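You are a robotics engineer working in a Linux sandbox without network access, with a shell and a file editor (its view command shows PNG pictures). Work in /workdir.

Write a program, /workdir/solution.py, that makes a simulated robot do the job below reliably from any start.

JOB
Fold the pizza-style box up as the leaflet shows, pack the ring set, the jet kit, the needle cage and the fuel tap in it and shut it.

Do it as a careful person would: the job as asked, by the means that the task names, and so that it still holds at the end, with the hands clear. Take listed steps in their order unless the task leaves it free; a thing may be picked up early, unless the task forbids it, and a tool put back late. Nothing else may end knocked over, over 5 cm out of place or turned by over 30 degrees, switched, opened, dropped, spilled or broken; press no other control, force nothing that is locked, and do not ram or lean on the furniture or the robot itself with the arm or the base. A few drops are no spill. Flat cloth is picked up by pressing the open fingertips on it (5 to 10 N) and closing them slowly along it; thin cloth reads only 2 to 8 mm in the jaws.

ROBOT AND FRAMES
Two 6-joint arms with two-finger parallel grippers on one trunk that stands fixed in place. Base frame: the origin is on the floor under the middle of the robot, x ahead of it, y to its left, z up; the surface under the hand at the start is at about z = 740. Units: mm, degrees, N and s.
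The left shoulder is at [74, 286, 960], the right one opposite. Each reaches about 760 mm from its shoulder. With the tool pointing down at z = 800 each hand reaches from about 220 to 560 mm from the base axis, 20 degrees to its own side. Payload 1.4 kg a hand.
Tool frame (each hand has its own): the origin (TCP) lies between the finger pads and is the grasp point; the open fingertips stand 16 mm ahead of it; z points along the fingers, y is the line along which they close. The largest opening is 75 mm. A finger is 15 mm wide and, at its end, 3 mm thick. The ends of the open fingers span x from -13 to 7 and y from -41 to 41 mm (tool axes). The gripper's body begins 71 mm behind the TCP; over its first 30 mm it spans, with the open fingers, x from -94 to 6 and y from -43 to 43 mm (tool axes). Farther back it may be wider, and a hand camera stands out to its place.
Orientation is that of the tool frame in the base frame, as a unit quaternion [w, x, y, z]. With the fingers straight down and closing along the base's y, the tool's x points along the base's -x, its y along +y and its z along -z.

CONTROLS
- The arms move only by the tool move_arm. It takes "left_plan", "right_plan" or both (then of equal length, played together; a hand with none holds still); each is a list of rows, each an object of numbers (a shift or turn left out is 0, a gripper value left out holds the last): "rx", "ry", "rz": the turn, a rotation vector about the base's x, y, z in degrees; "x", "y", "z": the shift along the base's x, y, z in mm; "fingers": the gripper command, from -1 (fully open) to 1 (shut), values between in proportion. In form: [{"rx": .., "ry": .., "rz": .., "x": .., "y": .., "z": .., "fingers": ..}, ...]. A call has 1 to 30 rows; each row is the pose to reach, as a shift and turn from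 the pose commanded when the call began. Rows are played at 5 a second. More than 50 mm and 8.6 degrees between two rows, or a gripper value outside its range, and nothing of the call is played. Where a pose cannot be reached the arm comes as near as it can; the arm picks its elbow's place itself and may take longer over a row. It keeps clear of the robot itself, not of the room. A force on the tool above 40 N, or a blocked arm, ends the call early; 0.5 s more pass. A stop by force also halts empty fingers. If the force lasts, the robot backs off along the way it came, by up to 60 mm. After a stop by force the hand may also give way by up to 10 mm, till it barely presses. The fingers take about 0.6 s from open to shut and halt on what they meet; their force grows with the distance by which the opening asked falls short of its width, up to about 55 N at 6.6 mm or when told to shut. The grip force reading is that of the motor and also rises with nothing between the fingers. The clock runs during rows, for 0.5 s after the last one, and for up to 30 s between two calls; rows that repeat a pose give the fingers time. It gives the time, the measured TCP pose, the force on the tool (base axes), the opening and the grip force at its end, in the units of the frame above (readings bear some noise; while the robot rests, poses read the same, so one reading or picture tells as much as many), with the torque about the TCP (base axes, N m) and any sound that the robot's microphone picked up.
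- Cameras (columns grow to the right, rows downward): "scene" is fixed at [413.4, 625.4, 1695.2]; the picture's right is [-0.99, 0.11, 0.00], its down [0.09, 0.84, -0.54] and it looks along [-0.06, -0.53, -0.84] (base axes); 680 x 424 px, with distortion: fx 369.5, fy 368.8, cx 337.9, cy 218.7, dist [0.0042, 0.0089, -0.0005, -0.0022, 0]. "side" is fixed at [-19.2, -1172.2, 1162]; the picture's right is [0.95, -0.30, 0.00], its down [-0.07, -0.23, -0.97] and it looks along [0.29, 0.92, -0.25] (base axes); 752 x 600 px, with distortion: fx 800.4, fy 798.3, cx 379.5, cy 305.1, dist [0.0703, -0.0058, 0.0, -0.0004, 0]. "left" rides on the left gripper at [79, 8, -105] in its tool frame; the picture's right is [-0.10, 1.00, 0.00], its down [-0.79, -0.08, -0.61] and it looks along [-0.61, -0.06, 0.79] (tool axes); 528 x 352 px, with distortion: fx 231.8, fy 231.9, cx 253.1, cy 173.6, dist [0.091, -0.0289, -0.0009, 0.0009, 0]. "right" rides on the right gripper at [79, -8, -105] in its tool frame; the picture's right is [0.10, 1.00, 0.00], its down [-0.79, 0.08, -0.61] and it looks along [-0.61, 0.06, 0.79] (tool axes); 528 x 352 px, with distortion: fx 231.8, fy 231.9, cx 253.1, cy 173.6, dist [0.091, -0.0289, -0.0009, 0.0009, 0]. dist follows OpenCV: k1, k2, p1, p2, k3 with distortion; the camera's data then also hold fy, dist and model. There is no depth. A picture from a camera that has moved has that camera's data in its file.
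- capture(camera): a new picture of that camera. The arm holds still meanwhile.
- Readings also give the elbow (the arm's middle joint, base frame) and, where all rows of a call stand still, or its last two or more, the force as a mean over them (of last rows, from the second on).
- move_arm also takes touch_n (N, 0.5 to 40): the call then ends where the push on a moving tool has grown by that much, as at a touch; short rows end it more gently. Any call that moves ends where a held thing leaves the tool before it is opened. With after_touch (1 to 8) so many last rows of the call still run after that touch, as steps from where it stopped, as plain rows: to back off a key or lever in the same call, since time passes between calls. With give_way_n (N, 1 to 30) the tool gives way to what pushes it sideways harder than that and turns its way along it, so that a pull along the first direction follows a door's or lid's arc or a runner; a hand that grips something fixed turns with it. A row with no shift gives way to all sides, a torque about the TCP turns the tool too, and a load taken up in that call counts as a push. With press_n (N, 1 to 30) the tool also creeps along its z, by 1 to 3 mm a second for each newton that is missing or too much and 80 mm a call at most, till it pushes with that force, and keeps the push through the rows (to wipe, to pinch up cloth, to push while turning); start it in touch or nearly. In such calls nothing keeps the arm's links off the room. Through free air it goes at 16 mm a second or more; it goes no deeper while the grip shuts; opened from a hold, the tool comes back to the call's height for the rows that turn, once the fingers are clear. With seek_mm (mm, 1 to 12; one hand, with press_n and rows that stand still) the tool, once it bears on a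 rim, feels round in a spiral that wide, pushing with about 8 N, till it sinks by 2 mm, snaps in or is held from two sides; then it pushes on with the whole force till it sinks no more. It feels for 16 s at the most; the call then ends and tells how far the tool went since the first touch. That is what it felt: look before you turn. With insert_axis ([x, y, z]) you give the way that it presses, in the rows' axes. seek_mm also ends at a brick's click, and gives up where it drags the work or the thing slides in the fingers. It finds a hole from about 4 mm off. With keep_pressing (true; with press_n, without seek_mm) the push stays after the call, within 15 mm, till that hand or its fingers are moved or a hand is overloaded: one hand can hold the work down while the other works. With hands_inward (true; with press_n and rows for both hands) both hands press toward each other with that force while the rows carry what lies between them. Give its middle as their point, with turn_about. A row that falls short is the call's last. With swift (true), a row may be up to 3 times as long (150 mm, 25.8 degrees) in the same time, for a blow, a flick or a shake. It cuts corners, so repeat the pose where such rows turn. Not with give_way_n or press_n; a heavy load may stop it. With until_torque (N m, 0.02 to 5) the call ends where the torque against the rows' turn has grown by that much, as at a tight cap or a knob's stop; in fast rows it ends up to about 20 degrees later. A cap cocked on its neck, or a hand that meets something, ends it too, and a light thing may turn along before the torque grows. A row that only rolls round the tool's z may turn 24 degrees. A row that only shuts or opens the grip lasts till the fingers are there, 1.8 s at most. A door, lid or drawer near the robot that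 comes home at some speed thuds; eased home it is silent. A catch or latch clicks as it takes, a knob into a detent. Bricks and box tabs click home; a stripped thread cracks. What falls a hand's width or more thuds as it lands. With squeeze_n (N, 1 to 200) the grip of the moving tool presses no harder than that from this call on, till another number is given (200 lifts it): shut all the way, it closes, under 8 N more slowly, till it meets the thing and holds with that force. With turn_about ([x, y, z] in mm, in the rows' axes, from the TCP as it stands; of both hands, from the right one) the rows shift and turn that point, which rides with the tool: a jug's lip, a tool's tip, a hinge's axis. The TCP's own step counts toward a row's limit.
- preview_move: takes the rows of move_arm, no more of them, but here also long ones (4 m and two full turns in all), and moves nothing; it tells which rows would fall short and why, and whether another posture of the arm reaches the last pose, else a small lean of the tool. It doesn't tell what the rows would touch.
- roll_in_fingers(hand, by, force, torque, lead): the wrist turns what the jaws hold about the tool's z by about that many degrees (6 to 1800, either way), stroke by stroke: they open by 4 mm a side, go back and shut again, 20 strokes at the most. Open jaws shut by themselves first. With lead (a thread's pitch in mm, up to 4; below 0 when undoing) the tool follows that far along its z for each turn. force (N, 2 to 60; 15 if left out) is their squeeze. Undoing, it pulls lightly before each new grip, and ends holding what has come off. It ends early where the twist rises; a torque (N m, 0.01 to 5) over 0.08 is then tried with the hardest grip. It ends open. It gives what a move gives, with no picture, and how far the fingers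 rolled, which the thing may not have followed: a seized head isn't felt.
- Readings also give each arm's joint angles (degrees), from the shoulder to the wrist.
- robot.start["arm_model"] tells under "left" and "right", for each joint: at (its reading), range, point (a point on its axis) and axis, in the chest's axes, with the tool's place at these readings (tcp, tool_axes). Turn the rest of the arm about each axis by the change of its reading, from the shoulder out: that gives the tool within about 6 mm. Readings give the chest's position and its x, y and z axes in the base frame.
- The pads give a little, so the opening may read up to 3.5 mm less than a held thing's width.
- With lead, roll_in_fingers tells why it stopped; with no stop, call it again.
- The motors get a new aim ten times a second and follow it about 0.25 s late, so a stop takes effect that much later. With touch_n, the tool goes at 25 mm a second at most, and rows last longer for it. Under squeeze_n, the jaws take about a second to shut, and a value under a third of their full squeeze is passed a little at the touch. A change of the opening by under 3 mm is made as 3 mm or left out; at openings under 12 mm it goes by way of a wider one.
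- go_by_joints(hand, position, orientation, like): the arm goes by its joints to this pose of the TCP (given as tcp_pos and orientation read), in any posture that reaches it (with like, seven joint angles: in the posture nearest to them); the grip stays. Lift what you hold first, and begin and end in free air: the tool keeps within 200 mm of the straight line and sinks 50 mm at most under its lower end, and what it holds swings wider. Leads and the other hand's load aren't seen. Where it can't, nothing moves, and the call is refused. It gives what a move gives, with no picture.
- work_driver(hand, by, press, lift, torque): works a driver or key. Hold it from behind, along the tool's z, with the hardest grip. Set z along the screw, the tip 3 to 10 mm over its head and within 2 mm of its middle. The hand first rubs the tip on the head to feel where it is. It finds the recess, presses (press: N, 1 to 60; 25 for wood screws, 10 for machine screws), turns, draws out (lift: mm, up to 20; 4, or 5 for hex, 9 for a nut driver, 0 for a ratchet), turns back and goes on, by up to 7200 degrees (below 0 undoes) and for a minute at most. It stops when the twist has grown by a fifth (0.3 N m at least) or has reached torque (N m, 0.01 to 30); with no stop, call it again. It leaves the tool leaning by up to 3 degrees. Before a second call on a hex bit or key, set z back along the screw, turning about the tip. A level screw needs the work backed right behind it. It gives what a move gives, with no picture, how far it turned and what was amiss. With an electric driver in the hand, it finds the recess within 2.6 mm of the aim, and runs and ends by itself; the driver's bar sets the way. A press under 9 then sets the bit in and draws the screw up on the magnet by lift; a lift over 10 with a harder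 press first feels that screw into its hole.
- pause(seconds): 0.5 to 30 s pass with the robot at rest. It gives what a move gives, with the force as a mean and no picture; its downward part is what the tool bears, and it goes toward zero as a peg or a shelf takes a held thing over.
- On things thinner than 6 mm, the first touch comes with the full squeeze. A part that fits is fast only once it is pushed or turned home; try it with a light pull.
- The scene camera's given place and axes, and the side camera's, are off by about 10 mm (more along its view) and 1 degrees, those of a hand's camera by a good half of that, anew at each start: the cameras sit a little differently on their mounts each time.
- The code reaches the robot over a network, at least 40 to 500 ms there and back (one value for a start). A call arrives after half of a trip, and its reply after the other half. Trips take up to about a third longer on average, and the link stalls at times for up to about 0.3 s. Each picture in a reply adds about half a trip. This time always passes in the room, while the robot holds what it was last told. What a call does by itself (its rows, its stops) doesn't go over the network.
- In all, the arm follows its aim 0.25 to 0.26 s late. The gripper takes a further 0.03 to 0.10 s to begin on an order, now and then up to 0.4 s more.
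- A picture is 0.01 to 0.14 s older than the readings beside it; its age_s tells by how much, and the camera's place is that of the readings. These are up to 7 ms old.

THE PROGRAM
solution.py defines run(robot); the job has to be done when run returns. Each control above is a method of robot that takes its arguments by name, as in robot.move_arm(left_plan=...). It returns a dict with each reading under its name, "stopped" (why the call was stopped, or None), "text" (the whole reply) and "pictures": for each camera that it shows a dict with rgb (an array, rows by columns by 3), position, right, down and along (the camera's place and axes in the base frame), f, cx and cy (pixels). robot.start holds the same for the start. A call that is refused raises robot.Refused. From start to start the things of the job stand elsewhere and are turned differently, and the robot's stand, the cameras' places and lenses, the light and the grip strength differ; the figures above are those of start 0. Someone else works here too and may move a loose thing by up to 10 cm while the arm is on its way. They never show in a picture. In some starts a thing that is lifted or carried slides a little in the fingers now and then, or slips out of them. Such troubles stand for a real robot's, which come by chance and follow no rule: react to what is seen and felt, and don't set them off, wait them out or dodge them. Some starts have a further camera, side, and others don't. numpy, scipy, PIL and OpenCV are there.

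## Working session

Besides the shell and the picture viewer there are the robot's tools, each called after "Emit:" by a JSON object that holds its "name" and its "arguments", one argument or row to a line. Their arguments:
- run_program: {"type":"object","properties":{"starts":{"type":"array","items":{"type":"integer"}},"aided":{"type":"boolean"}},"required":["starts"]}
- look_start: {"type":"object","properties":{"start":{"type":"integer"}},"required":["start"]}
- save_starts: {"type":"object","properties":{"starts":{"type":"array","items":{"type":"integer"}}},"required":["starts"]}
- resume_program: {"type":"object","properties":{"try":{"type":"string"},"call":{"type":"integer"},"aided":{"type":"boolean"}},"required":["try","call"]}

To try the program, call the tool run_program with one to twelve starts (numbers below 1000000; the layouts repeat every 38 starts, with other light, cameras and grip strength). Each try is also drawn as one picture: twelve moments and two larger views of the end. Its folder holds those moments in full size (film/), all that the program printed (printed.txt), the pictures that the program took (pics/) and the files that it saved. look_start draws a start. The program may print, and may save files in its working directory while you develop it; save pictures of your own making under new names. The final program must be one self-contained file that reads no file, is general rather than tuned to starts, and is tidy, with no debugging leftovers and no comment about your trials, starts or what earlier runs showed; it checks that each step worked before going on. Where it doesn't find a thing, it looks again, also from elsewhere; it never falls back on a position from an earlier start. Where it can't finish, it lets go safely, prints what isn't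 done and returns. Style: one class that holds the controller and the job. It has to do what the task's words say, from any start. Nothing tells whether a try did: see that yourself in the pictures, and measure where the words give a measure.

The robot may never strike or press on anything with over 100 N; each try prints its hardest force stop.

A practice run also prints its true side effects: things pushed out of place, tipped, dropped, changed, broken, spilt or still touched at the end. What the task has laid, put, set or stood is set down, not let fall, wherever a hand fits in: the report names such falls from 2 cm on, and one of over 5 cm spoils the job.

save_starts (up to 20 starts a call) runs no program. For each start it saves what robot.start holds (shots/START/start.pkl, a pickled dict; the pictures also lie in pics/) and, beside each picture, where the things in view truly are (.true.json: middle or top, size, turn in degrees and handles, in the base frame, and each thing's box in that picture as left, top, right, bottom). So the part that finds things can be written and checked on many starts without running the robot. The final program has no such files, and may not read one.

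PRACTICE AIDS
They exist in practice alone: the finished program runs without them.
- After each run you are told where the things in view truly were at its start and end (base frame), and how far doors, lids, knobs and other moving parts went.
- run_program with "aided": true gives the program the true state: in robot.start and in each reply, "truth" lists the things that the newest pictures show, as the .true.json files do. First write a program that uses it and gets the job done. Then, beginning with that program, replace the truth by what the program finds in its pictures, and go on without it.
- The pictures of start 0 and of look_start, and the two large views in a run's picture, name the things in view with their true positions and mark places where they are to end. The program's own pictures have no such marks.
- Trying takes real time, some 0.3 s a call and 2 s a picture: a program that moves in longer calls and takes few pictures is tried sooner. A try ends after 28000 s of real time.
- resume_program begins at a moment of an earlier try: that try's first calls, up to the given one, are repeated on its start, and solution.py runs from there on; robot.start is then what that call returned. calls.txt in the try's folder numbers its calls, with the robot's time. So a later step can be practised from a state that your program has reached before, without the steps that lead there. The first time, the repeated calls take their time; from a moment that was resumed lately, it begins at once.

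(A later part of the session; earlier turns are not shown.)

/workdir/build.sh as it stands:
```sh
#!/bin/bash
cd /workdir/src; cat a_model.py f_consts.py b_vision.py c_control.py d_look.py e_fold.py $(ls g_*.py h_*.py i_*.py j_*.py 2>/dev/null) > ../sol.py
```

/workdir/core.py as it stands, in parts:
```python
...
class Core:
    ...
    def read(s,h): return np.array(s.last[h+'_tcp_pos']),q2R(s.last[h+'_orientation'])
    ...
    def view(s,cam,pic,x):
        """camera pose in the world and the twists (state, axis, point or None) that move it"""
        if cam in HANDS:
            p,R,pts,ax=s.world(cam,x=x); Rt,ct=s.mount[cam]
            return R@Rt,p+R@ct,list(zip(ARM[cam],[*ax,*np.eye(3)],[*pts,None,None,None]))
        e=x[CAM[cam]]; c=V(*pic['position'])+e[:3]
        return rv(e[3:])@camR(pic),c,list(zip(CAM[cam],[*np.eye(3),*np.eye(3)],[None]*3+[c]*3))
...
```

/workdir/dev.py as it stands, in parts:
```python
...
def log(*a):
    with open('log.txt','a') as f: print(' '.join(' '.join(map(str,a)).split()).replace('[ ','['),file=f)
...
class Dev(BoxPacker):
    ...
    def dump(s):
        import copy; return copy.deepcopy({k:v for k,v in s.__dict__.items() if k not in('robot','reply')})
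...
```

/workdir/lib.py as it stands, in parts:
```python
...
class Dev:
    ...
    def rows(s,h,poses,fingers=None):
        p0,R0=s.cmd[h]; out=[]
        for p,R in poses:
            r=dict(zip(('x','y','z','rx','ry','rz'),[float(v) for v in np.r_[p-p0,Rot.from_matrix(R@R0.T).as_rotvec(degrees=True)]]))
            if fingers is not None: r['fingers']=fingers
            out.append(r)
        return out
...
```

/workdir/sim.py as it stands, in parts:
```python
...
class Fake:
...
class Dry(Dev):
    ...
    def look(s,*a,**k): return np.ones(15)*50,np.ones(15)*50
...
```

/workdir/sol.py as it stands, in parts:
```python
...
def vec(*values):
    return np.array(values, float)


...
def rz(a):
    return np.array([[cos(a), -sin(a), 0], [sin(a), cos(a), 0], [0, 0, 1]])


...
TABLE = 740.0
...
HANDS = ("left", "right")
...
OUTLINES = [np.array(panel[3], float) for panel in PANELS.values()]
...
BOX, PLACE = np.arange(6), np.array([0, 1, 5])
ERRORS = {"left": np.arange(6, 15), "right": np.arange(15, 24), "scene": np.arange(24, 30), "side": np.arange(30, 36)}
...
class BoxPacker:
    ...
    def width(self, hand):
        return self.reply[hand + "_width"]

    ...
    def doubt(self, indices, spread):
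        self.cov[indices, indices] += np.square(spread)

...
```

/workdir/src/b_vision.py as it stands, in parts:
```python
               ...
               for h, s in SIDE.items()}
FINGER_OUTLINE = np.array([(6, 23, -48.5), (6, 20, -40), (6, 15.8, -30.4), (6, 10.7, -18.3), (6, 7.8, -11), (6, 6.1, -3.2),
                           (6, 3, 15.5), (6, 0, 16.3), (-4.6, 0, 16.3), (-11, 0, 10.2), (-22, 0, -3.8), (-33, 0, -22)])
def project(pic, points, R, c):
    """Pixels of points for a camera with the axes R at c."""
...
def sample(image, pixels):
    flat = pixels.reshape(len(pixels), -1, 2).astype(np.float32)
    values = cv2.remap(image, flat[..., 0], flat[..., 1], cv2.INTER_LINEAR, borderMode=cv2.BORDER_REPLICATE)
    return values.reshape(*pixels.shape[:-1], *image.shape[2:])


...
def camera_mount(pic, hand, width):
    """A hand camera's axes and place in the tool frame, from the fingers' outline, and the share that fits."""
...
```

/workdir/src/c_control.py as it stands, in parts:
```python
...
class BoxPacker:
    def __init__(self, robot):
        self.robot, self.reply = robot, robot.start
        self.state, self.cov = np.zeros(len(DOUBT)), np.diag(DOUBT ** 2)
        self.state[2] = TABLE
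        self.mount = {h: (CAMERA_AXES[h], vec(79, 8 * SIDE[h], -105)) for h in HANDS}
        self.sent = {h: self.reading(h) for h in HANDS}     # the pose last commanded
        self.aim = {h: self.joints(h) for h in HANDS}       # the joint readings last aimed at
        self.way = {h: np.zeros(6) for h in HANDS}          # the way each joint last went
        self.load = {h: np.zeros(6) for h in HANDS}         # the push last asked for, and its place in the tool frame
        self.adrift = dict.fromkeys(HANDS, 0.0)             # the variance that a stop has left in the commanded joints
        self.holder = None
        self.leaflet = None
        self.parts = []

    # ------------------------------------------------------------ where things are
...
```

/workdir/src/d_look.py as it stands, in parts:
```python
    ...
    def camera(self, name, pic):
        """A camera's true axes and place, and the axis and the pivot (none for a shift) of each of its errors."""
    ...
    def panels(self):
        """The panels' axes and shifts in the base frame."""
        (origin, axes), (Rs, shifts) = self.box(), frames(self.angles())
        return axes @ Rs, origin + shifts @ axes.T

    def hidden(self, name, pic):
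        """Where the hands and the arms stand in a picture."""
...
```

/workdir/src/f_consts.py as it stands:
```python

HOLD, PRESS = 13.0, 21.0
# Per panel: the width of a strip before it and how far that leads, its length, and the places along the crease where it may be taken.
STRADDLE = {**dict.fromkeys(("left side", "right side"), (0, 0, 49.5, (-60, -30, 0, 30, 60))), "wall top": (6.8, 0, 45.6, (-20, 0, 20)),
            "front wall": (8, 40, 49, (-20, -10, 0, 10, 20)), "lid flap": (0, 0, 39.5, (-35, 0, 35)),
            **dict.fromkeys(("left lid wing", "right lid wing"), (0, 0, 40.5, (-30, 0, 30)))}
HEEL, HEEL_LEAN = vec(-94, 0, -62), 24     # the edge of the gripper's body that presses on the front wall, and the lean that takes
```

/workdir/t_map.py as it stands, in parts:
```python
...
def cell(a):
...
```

View /workdir/v/m.png

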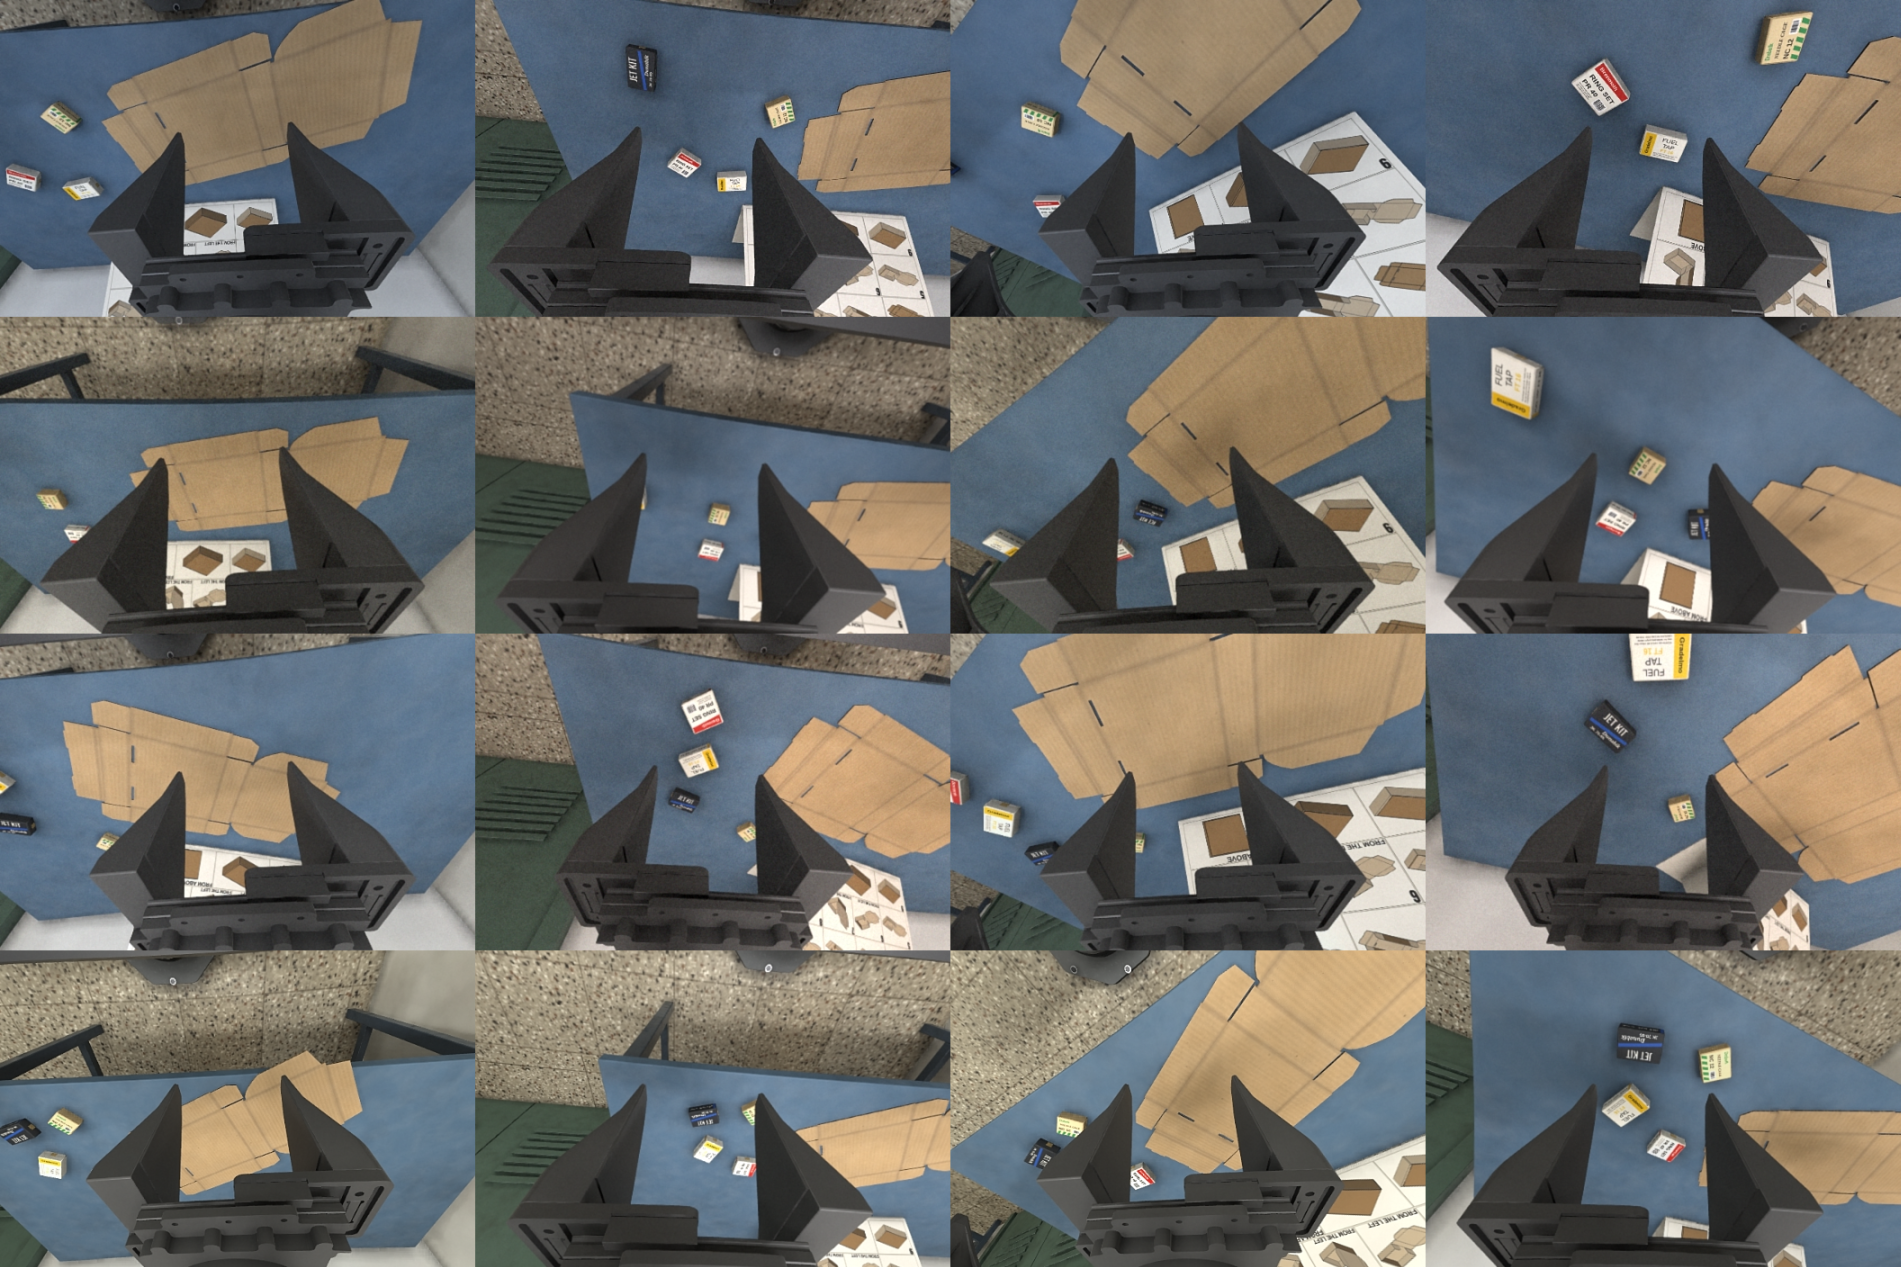

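```bash
cd /workdir; cat >> src/b_vision.py <<'E'


def hues(rgb):
    """Logarithmic red over blue, green over the mean of both, and brightness."""
    r, g, b = np.moveaxis(np.log(rgb.astype(np.float32) + 10), -1, 0)
    return r - b, g - (r + b) / 2, (r + g + b) / 3


def is_table(rgb):
    warm, green, light = hues(rgb)
    return (warm < -0.3) & (abs(green - 0.04) < 0.12) & (light > 3.7)


def is_card(rgb):
    warm, green, _ = hues(rgb)
    return (warm > 0.33) & (abs(green - 0.03) < 0.07)


def grid(low, high, step):
    """Places on the table's plane; rows run along x and columns along y."""
    return np.dstack(np.meshgrid(*(np.arange(a, b, step, float) for a, b in zip(low, high)), indexing="ij"))


def shadow(shapes, eye, z, step):
    """The outline that flat shapes cast from an eye on a level plane: a mask, and the place of its first cell."""
    flat = [(eye + (s - eye) * ((z - eye[2]) / np.minimum(s[:, 2:] - eye[2], -40)))[:, :2] for s in shapes]
    low, high = np.vstack(flat).min(0) - 5 * step, np.vstack(flat).max(0) + 5 * step
    mask = np.zeros(np.ceil((high - low) / step).astype(int), np.uint8)
    for outline in flat:
        cv2.fillPoly(mask, [np.round((outline - low)[:, ::-1] / step * 16).astype(np.int32)], 1, shift=4)
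    return mask, low


def overlap(field, mask):
    """The sum of a field under a mask, for each cell that the mask's first cell may lie on."""
    return cv2.filter2D(field.astype(np.float32), -1, mask.astype(np.float32), anchor=(0, 0), borderType=cv2.BORDER_CONSTANT)
E
cat >> src/d_look.py <<'E'

    def top_view(self, name, pic, places, z):
        """A picture's colours at these places of a level plane, and which of them it shows."""
        R, c, _ = self.camera(name, pic)
        points = np.dstack([places, np.full(places.shape[:2], z)])
        u, local = project(pic, points, R, c), (points - c) @ R
        shown = (np.hypot(local[..., 0], local[..., 1]) < 1.55 * local[..., 2]) & (u > 1).all(2) & (u < vec(*pic["rgb"].shape[1::-1]) - 2).all(2)
        return sample(cv2.GaussianBlur(pic["rgb"], (0, 0), 0.7), u), shown & (sample(self.hidden(name, pic), u) < 0.5)

    def find_box(self, views, turns):
        """Seeks the box's outline all over the table, in (camera, picture) pairs and at these turns from its last one."""
        low, step, field = vec(-300, -900), 5, 0
        places, start, best = grid(low, (1100, 900), step), self.state[PLACE], (0, None)
        for name, pic in views:
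            rgb, shown = self.top_view(name, pic, places, TABLE)
            field = field + shown * (2.0 * is_card(rgb) - 1)
        for swing in turns:
            self.state[5] = start[2] + swing
            shapes = [np.c_[outline, np.zeros(len(outline))] @ R.T + shift for outline, R, shift in zip(OUTLINES, *self.panels())]
            mask, corner = shadow(shapes, self.camera(name, pic)[1], TABLE, step)
            _, score, _, (column, row) = cv2.minMaxLoc(overlap(field, mask))
            if score > best[0]:
                best = score, start + (*(places[row, column] - corner), swing)
        self.state[PLACE] = best[1] if best[0] > 400 else start
        self.cov[PLACE], self.cov[:, PLACE] = 0, 0
        self.doubt(PLACE, (30, 30, 6))
        return best[0] > 400
E
./build.sh; cat > t_srv.py <<'E'
from sim import *
import glob,os
def load(n,run='062'):
    S=pickle.load(open(f'/workdir/runs/{run}_start{n}/survey.pkl','rb'))
    s=Dry(Fake(n%38)); return s,S
def at(s,d):
    s.reply=d['reply']
    for k in('aim','way','sent'): s.__dict__[k]=d['me'][k]
def prep(n):
    s,S=load(n); at(s,S[0]); sh=[]
    for d in S[:2]:
        m,share=camera_mount(d['pic'],d['name'],s.width(d['name'])); s.mount[d['name']]=m; sh.append(round(share,2))
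    s.state[:2]=400,100
    t=time.time(); ok=s.find_box([(d['name'],d['pic']) for d in S[:2]],range(-180,180,4)); t=time.time()-t
    b=S[0]['truth']['pizza-style box']; tb=vec(*b['centre'][:2],b['yaw']); e0=s.state[PLACE]-tb; r=[]
    for i,d in enumerate(S):
        at(s,d)
        if i==2:
            for h in HANDS: s.doubt(ERRORS[h][:6],.6)
        a,b_=BoxPacker.look(s,d['name'],d['pic'],spans=(28,20,12,7,4,3)); r.append(f'{a.sum()}/{b_.sum()}'); d['state']=s.state.copy()
    return s,S,(n,sh,ok,round(t,1),e0,r,s.state[PLACE]-tb)
NS=[38, 39, 40, 42, 45, 46, 48, 50, 53, 56, 62, 68]
if __name__=='__main__':
    os.chdir('/tmp'); all={}
    for n in NS:
        s,S,msg=prep(n); print(*msg); all[n]=(s.dump(),S)
    pickle.dump(all,open('/workdir/v/srv.pkl','wb'))
E
python3 t_srv.py
```

```text
38 [np.float64(0.89), np.float64(0.91)] True 0.6 [-2.2  9.6 -2. ] ['323/386', '178/217', '151/199', '157/181'] [ 3.6 -0.5  0.3]
39 [np.float64(0.9), np.float64(0.82)] True 0.6 [  17.   157.3 -181. ] ['60/332', '33/188', '36/239', '27/175'] [ -21.4  164.3 -187.1]
40 [np.float64(0.88), np.float64(0.84)] True 0.5 [  8.2 -10.9   1. ] ['271/340', '190/281', '260/326', '184/278'] [-8.6 -3.4 -0.9]
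42 [np.float64(0.85), np.float64(0.89)] True 0.6 [ 5.3 -0.1  2. ] ['320/390', '179/220', '146/206', '163/194'] [0.1 1.4 0.8]
45 [np.float64(0.91), np.float64(0.94)] True 0.6 [ 4.8 -5.4  2. ] ['293/403', '193/224', '173/248', '172/195'] [ 0.4 -4.2 -1.1]
46 [np.float64(0.85), np.float64(0.93)] True 0.6 [1.  9.8 2. ] ['350/394', '141/205', '190/238', '160/195'] [ 8.9 -5.6 -0.7]
48 [np.float64(0.88), np.float64(0.8)] True 0.6 [-5.7 -2.1 -1. ] ['332/404', '170/219', '148/202', '152/186'] [2.5 3.7 1.4]
50 [np.float64(0.94), np.float64(0.91)] True 0.6 [ 21.2 -10.9   0. ] ['297/380', '189/294', '232/290', '186/266'] [-8.7 -0.1  0.1]
53 [np.float64(0.9), np.float64(0.9)] True 0.5 [ 43.6 -14.6   3. ] ['211/257', '138/190', '235/296', '129/170'] [-13.1   1.8   1.1]
56 [np.float64(0.89), np.float64(0.88)] True 0.6 [ 7.   7.7 -3. ] ['311/378', '178/203', '182/222', '161/199'] [-2.4 -4.1  0. ]
62 [np.float64(0.8), np.float64(0.84)] True 0.6 [1.  2.8 1. ] ['295/365', '175/210', '125/145', '147/190'] [ 1.6 -4.4 -1.2]
68 [np.float64(0.9), np.float64(0.87)] True 0.6 [  0.7 -23.2   2. ] ['304/364', '156/217', '135/174', '119/189'] [-5.5  3.3  1.8]
```

```bash
cd /workdir; sed -i 's/range(-180,180,4)/range(-80,81,4)/' t_srv.py; python3 t_srv.py | sed -n 2p; cat > t_it.py <<'E'
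from t_srv import *
os.chdir('/tmp'); A=pickle.load(open('/workdir/v/srv.pkl','rb'))
K=['ring set','fuel tap','needle cage','jet kit']; rows={k:[] for k in K}; st={k:[] for k in K+['table','card']}
for n in NS:
    s=Dry(Fake(n%38)); s.__dict__.update(A[n][0]); S=A[n][1]
    for d in S[1:]:
        at(s,d); s.state=d['state']
        rgb=cv2.GaussianBlur(d['pic']['rgb'],(0,0),.7); H=np.dstack(hues(rgb)); ok=s.hidden(d['name'],d['pic'])<.5
        st['table'].append(np.median(H[ok&(H[...,0]<-.25)],0)); st['card'].append(np.median(H[ok&(H[...,0]>.33)],0))
        for k in K:
            t=S[0]['truth'].get(k) or d['truth'].get(k)
            if not t: continue
            c=vec(*t['centre'][:2]); rgb,sh=s.top_view(d['name'],d['pic'],grid(c-54,c+54,1.2)[:90,:90],TABLE+20)
            if sh.mean()>.97 and d['name']=='right': rows[k].append(rgb)
print('table',np.percentile(st['table'],[0,50,100],0).round(2).tolist());print('card',np.percentile(st['card'],[0,50,100],0).round(2).tolist())
ims=[]
for k in K:
    im=np.hstack((rows[k]*2)[:14]); w,g,l=hues(im)
    ims+=[im,np.dstack([w*100+128,g*200+128,(l-3)*80]).clip(0,255).astype(np.uint8)][:1]
    ims.append(np.dstack([~is_table(im)*255,is_card(im)*255,im[...,0]*0]).astype(np.uint8))
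cv2.imwrite('/workdir/v/m.png',cv2.resize(np.vstack(ims)[...,::-1],None,fx=1.4,fy=1.4))
pickle.dump(rows,open('/workdir/v/rows.pkl','wb'))
E
python3 t_it.py
```

```text
39 [np.float64(0.9), np.float64(0.82)] True 0.3 [14.3 -1.3 -5. ] ['262/344', '110/164', '179/250', '105/155'] [ -0.3 -15.3  -1.3]
table [[-0.45, -0.02, 4.44], [-0.33, 0.0, 4.68], [-0.26, 0.03, 4.9]]
card [[0.35, 0.01, 4.78], [0.46, 0.04, 4.98], [0.58, 0.06, 5.22]]
```

View /workdir/v/m.png

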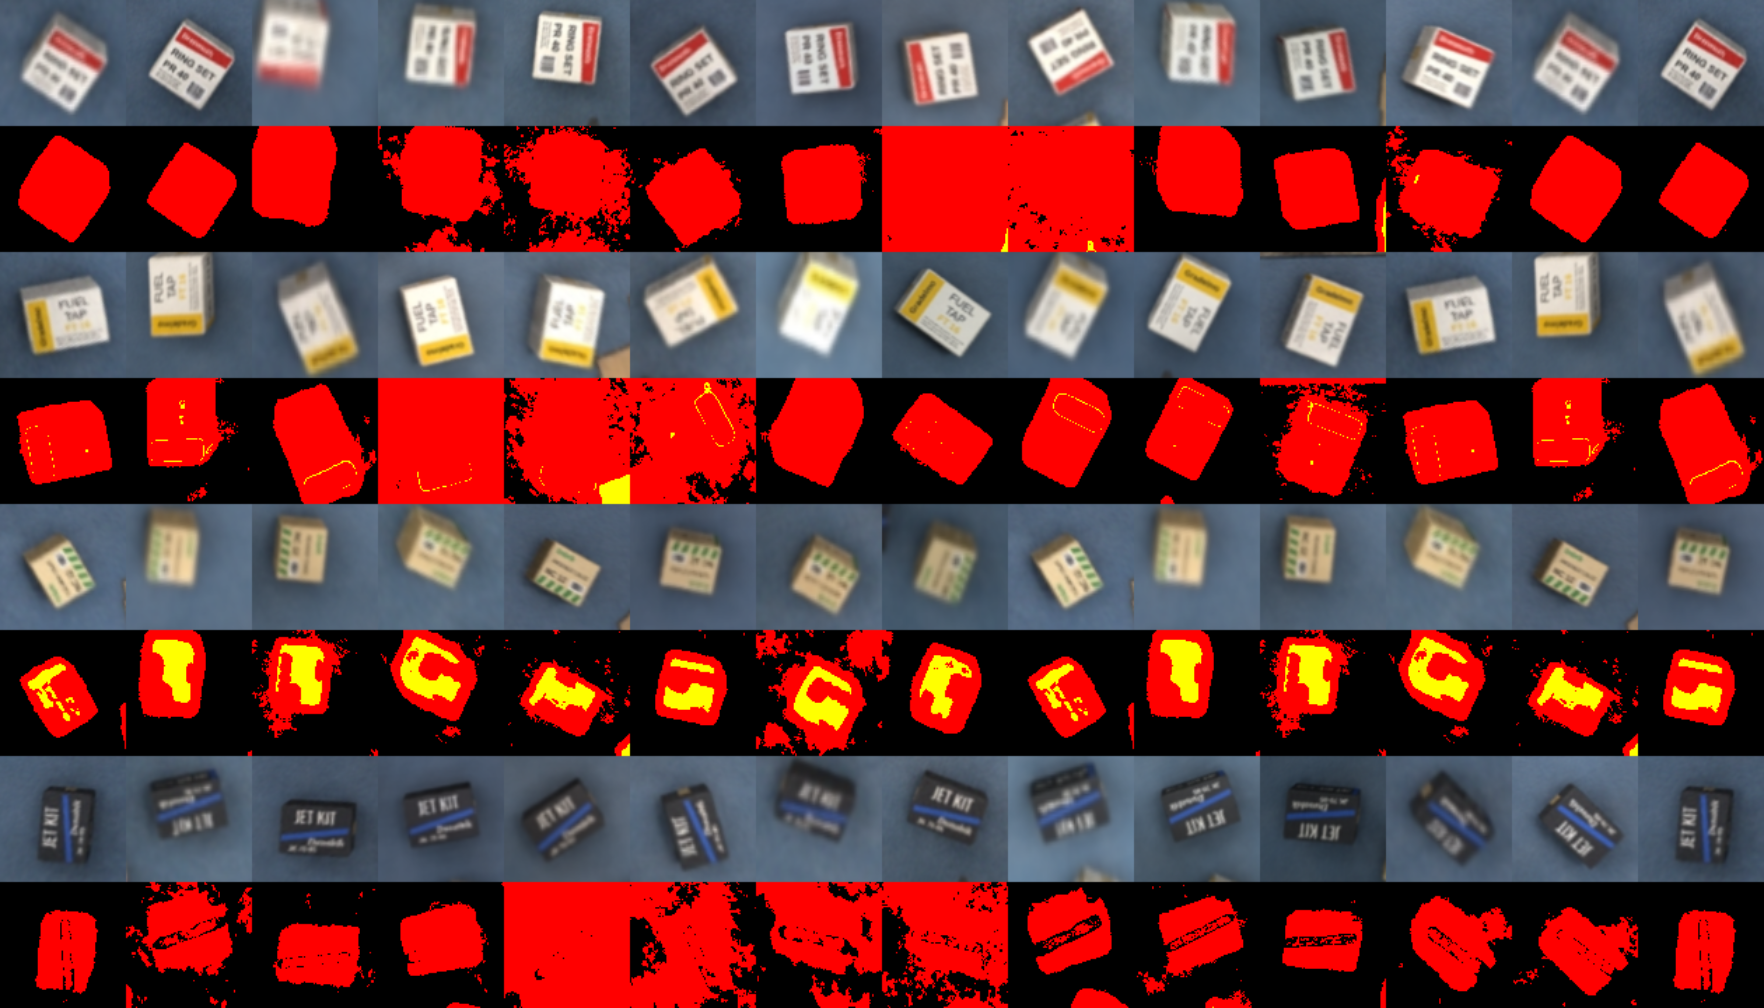

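```bash
cd /workdir; python3 - <<'E'
from sol import *
import pickle
np.set_printoptions(precision=2,suppress=True,linewidth=200)
rows=pickle.load(open('v/rows.pkl','rb'))
for k,ims in rows.items():
    acc=[];body=[];cnt=[]
    for im in ims:
        H=np.dstack(hues(im)).reshape(-1,3); t=np.median(H[(H[:,0]<-.15)&(H[:,2]>4)],0); D=H-t
        a={'ring set':(D[:,1]<-.13)&(D[:,0]>.6),'fuel tap':(D[:,1]>.1)&(D[:,0]>.95),'needle cage':(D[:,1]>.13)&(D[:,0]<.85)&(D[:,0]>.2),'jet kit':(D[:,0]<-.15)&(D[:,1]<-.04)}[k]
        b={'jet kit':D[:,2]<-.35}.get(k,(D[:,2]>.35)&~a)
        acc.append(np.median(D[a],0) if a.sum() else [0,0,0]); body.append(np.median(D[b],0)); cnt.append(a.sum()*1.44)
    print(k,len(ims),'acc',np.percentile(acc,[0,50,100],0).T.tolist().__repr__() and np.percentile(acc,[0,50,100],0).T.ravel(),'body',np.percentile(body,[0,50,100],0).T.ravel(),np.sort(cnt).astype(int))
E
```

```text
ring set 12 acc [ 0.85  1.05  1.21 -0.38 -0.31 -0.27  0.13  0.2   0.31] body [ 0.34  0.38  0.43 -0.01  0.    0.01  0.67  0.74  0.82] [637 666 668 668 671 672 672 676 689 695 704 735]
fuel tap 11 acc [1.24 1.56 1.84 0.31 0.41 0.5  0.23 0.31 0.4 ] body [ 0.34  0.42  0.45 -0.01  0.    0.02  0.62  0.77  0.81] [436 637 640 643 649 652 656 675 688 701 709]
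needle cage 8 acc [0.55 0.63 0.65 0.15 0.17 0.19 0.25 0.33 0.39] body [0.66 0.69 0.7  0.05 0.06 0.06 0.47 0.52 0.59] [244 259 296 298 299 338 347 352]
jet kit 13 acc [-0.48 -0.4  -0.28 -0.1  -0.1  -0.09 -0.23 -0.11 -0.  ] body [ 0.21  0.23  0.27 -0.03 -0.02 -0.02 -0.56 -0.47 -0.41] [381 384 384 387 388 406 408 426 430 434 469 469 496]
```

```bash
cd /workdir; python3 - <<'E'
import re
p='src/b_vision.py'; s=open(p).read()
a=s.index('def hues(rgb)'); b=s.index('def grid(')
s=s[:a]+'''def hues(rgb):
    """Logarithmic red over blue, green over the mean of both, and brightness."""
    r, g, b = np.moveaxis(np.log(rgb.astype(np.float32) + 10), -1, 0)
    return np.dstack([r - b, g - (r + b) / 2, (r + g + b) / 3])


def within(values, bounds):
    return ((values > bounds[0]) & (values < bounds[1])).all(-1)


'''+s[b:]
s=s.replace('''FINGER_OUTLINE = np.array(''','''# Colours, as bounds on their hues less those of the table.
BLUE, BROWN, WHITE = ((-0.16, -0.05, -0.6), (0.13, 0.05, 0.45)), ((0.55, -0.03, -1), (1.1, 0.11, 0.7)), ((0.2, -0.06, 0.25), (0.56, 0.08, 9))
# name: size, the colour of the body, the colour of the label, the place in the box
PARTS = {
    "fuel tap": ((66, 46, 21), WHITE, ((1.05, 0.18, -0.3), (9, 9, 0.9)), (38, 35)),
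    "jet kit": ((60, 42, 20), ((0.1, -0.1, -9), (0.45, 0.06, -0.3)), ((-9, -9, -0.7), (-0.2, -0.05, 0.3)), (-35, 38)),
    "needle cage": ((45, 40, 20), ((0.45, 0, -0.3), (0.9, 0.14, 9)), ((0.1, 0.14, -0.4), (0.85, 9, 0.7)), (38, -40)),
    "ring set": ((54, 54, 18), WHITE, ((0.6, -9, -0.6), (9, -0.15, 0.6)), (-35, -37)),
}
FINGER_OUTLINE = np.array(''',1)
s+='''

def footprint(name, place, margin=0):
    """The corners of a part's underside, for its place (x, y, turn) on the table."""
    half = vec(*PARTS[name][0][:2], 0) / 2 + (margin, margin, 0)
    return half * np.array([(1, 1, 0), (-1, 1, 0), (-1, -1, 0), (1, -1, 0)]) @ rz(place[2]).T + (*place[:2], TABLE)
'''
open(p,'w').write(s)
p='src/d_look.py'; s=open(p).read()
a=s.index('    def top_view(')
s=s[:a]+'''    def view(self, hand, pic):
        """A picture's hues less those of the table, where the hands hide it, and its camera."""
        tones, hidden = hues(cv2.GaussianBlur(pic["rgb"], (0, 0), 0.7)), self.hidden(hand, pic)
        table = (tones[..., 0] < -0.15) & (tones[..., 2] > 4) & (hidden < 0.5)
        if table.sum() > 15000 or hand not in self.blue:
            self.blue[hand] = np.median(tones[table], 0)
        return pic, tones - self.blue[hand], hidden, *self.camera(hand, pic)[:2]

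    def find_box(self, views, turns):
        """Seeks the box's outline all over the table, at these turns from its last one."""
        step, start, best = 5, self.state[PLACE], (400, None)
        places = grid((-300, -900), (1100, 900), step)
        field = sum(shown * (2.0 * within(tones, BROWN) - 1) for tones, shown in (top_view(view, places, TABLE) for view in views))
        for swing in turns:
            self.state[5] = start[2] + swing
            shapes = [np.c_[outline, np.zeros(len(outline))] @ R.T + shift for outline, R, shift in zip(OUTLINES, *self.panels())]
            mask, corner = shadow(shapes, views[0][-1], TABLE, step)
            _, score, _, (column, row) = cv2.minMaxLoc(overlap(field, mask))
            if score > best[0]:
                best = score, start + (*(places[row, column] - corner), swing)
        self.state[PLACE] = start if best[1] is None else best[1]
        self.cov[PLACE], self.cov[:, PLACE] = 0, 0
        self.doubt(PLACE, (30, 30, 6))
        return best[1] is not None
'''
open(p,'w').write(s)
p='src/b_vision.py'; s=open(p).read()
s+='''

def top_view(view, places, z):
    """A view's hues at these places of a level plane, and which of them it shows."""
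    pic, tones, hidden, R, c = view
    points = np.dstack([places, np.full(places.shape[:2], z)])
    u, local = project(pic, points, R, c), (points - c) @ R
    shown = (np.hypot(local[..., 0], local[..., 1]) < 1.55 * local[..., 2]) & within(u, (1, vec(*hidden.shape[::-1]) - 2))
    return sample(tones, u), shown & (sample(hidden, u) < 0.5)


def find_part(view, name):
    """A part's place (x, y, turn) in a view and how well its outline and colours fit there."""
    size, body, label, _ = PARTS[name]
    top, best, eye = TABLE + size[2], (None, 0), view[-1]
    places = grid((100, -700), (800, 500), 2.5)
    tones, shown = top_view(view, places, top)
    seeds = cv2.GaussianBlur((within(tones, label) & shown).astype(np.float32), (0, 0), 5)
    seeds *= np.sqrt(cv2.GaussianBlur((within(tones, body) & shown).astype(np.float32), (0, 0), 8))
    for _ in range(3):
        _, height, _, (column, row) = cv2.minMaxLoc(seeds)
        if height < 0.03:
            break
        cv2.circle(seeds, (column, row), 22, 0, -1)
        seed = places[row, column]
        near = grid(seed - 110, seed + 110, 1.5)
        tones, shown = top_view(view, near, top)
        marked = within(tones, label) * shown
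        own = marked | within(tones, body)
        plain = within(tones, BLUE) | within(tones, BROWN) & ~own
        inner, outer = (0.5 + 0.5 * own - 1.5 * plain) * shown, (1.0 * plain - own) * shown

        def fit(angle, middle):
            foot = footprint(name, (*middle, angle))
            lid = foot + (0, 0, size[2])
            faces = [lid] + [np.array([foot[i - 1], foot[i], lid[i], lid[i - 1]]) for i in range(4)]
            mask, corner = shadow(faces, eye, top, 1.5)
            ring = cv2.dilate(mask, np.ones((9, 9), np.uint8)) - mask
            score = (overlap(inner, mask) + 0.7 * overlap(outer, ring)) / (mask.sum() + 0.7 * ring.sum())
            _, score, _, (j, i) = cv2.minMaxLoc(score * np.minimum(overlap(marked, mask) / 50, 1))
            return vec(*(middle + near[i, j] - corner), angle), score

        place = max((fit(a, seed) for a in range(0, 180, 10)), key=lambda found: found[1])[0]
        best = max([best] + [fit(place[2] + a, place[:2]) for a in np.arange(-9, 10, 1.5)], key=lambda found: found[1])
    return best
'''
open(p,'w').write(s)
p='src/c_control.py'; s=open(p).read()
s=s.replace("        self.parts = []\n","        self.parts = {}                                     # where each part was last seen or set down\n        self.blue = {}                                      # the table's hues in each camera\n")
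open(p,'w').write(s)
E
./build.sh; sed -i "s/s.find_box(\[(d\['name'\],d\['pic'\]) for/s.find_box([s.view(d['name'],d['pic']) for/" t_srv.py; python3 t_srv.py | cut -d']' -f2- | cut -c1-120; cat > t_it.py <<'E'
from t_srv import *
os.chdir('/tmp'); A=pickle.load(open('/workdir/v/srv.pkl','rb')); t0=time.time()
for n in NS:
    s=Dry(Fake(n%38)); s.__dict__.update(A[n][0]); S=A[n][1]; T={}
    for d in S: T.update(d['truth'])
    for d in S[1::2]:
        at(s,d); s.state=d['state']; v=s.view(d['name'],d['pic']); out=[]
        for k in PARTS:
            p,q=find_part(v,k); t=T[k]
            if p is None: out.append('      none        '); continue
            m=90 if k=='ring set' else 180; e=p-(*t['centre'][:2],t['yaw']); e[2]=(e[2]+m/2)%m-m/2
            out.append('%.2f %4.0f %4.0f %4.0f'%(q,*e))
        print(n,' | '.join(out))
print(time.time()-t0)
E
python3 t_it.py
```

```text
 True 0.3 [-2.2  4.6 -2. ] ['328/386', '173/217', '160/199', '156/181'] [ 3.4 -0.7  0.4]
 True 0.3 [14.3 -1.3 -5. ] ['262/344', '110/164', '179/250', '105/155'] [ -0.3 -15.3  -1.3]
 True 0.3 [  8.2 -10.9   1. ] ['271/340', '190/281', '260/326', '184/278'] [-8.6 -3.4 -0.9]
 True 0.3 [ 5.3 -0.1  2. ] ['320/390', '179/220', '146/206', '163/194'] [0.1 1.4 0.8]
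 True 0.3 [ 4.8 -5.4  2. ] ['293/403', '193/224', '173/248', '172/195'] [ 0.4 -4.2 -1.1]
 True 0.3 [1.  9.8 2. ] ['350/394', '141/205', '190/238', '160/195'] [ 8.9 -5.6 -0.7]
 True 0.3 [-5.7 -2.1 -1. ] ['332/404', '170/219', '148/202', '152/186'] [2.5 3.7 1.4]
 True 0.3 [ 16.2 -15.9   0. ] ['303/380', '189/294', '229/290', '192/266'] [-8.9  0.   0.1]
 True 0.3 [46.8 -1.4  7. ] ['210/256', '141/190', '231/295', '137/170'] [-13.5   2.2   1.2]
 True 0.3 [ 2.   7.7 -3. ] ['307/378', '173/203', '184/222', '158/199'] [-2.6 -4.   0. ]
 True 0.3 [1.  2.8 1. ] ['295/365', '175/210', '125/145', '147/190'] [ 1.6 -4.4 -1.2]
 True 0.3 [  0.7 -23.2   2. ] ['304/364', '156/217', '135/174', '119/189'] [-5.5  3.3  1.8]
38 0.79    8    2    3 | 0.80    7    0   -2 | 0.91    6   -1    2 | 0.87    8    1   -0
38 0.83    5    3    0 |       none         | 0.82    4    1   -1 | 0.91    6    2   -2
39       none         |       none         | 0.86   -9  -14   -6 | 0.80   -5  -19  -10
39 0.77  -18  -10   -1 | 0.44   -9  -15   -2 | 0.90  -11  -11   -6 | 0.84   -9  -15   -2
40 0.37   -8   -1   -2 | 0.76   -8   -0   -0 | 0.59 -232 -414  -66 | 0.85   -8   -1   -2
40 0.77  -11   -3   -1 | 0.75  -10   -0   -0 | 0.90   -9   -3    0 | 0.92  -11   -0   -1
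42 0.79   10    2    4 | 0.78   10   -0    2 | 0.83    9    5  -88 | 0.90    9   -0    0
42 0.78    7    6    2 |       none         |       none         |       none        
45 0.39   -1   -2   -4 | 0.80   -1    0   -2 | 0.88   -0   -3    2 | 0.89   -2   -1   -2
45 0.87   -4   -4   -2 |       none         | 0.91   -4   -2   -2 |       none        
46 0.80    5   -5   -2 | 0.79    4   -4   -2 | 0.66    8   -1   -2 | 0.90    6   -1    0
46 0.88    6   -3   -0 |       none         |       none         |       none        
48 0.82    9    3    2 | 0.74   10    1    4 | 0.88   13    5   -4 | 0.88    8    1    2
48 0.83    7    5    2 |       none         | 0.93   10    7   -0 |       none        
50 0.76  -10   -2    1 | 0.69  -11   -5   -2 |       none         | 0.89   -9   -1    2
50 0.77   -6    3    2 | 0.78   -7    1   -2 | 0.90   -8    3    2 |       none        
53 0.76   -5    0   -0 | 0.70   -7    1   -2 | 0.62  108  -80   24 | 0.65   -7   -0    1
53 0.71   -8    5   -2 | 0.80   -9    4    2 | 0.89   -9    3    1 | 0.83   -9    6    1
56 0.64    2   -2   -1 | 0.70    4    0   -5 | 0.88    4   -0   -0 | 0.89    3   -1    1
56 0.87   -2   -0   -2 | 0.81   -2   -3    4 | 0.91   -1   -2   -0 | 0.57    0   -1    2
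62 0.72   -4   -5   -0 |       none         |       none         | 0.88   -2    2   -2
62 0.82   -9   -8   -0 | 0.73   -8   -5   -4 | 0.51   -7   -6   -5 | 0.74   -7   -2   -2
68 0.84    4    0    2 | 0.69    4    3   -4 | 0.52 -108 -500   -1 | 0.48    2    6   -1
68       none         | 0.78    7    6    0 | 0.45  103 -345  -88 | 0.86    4    7    0
19.154916048049927
```

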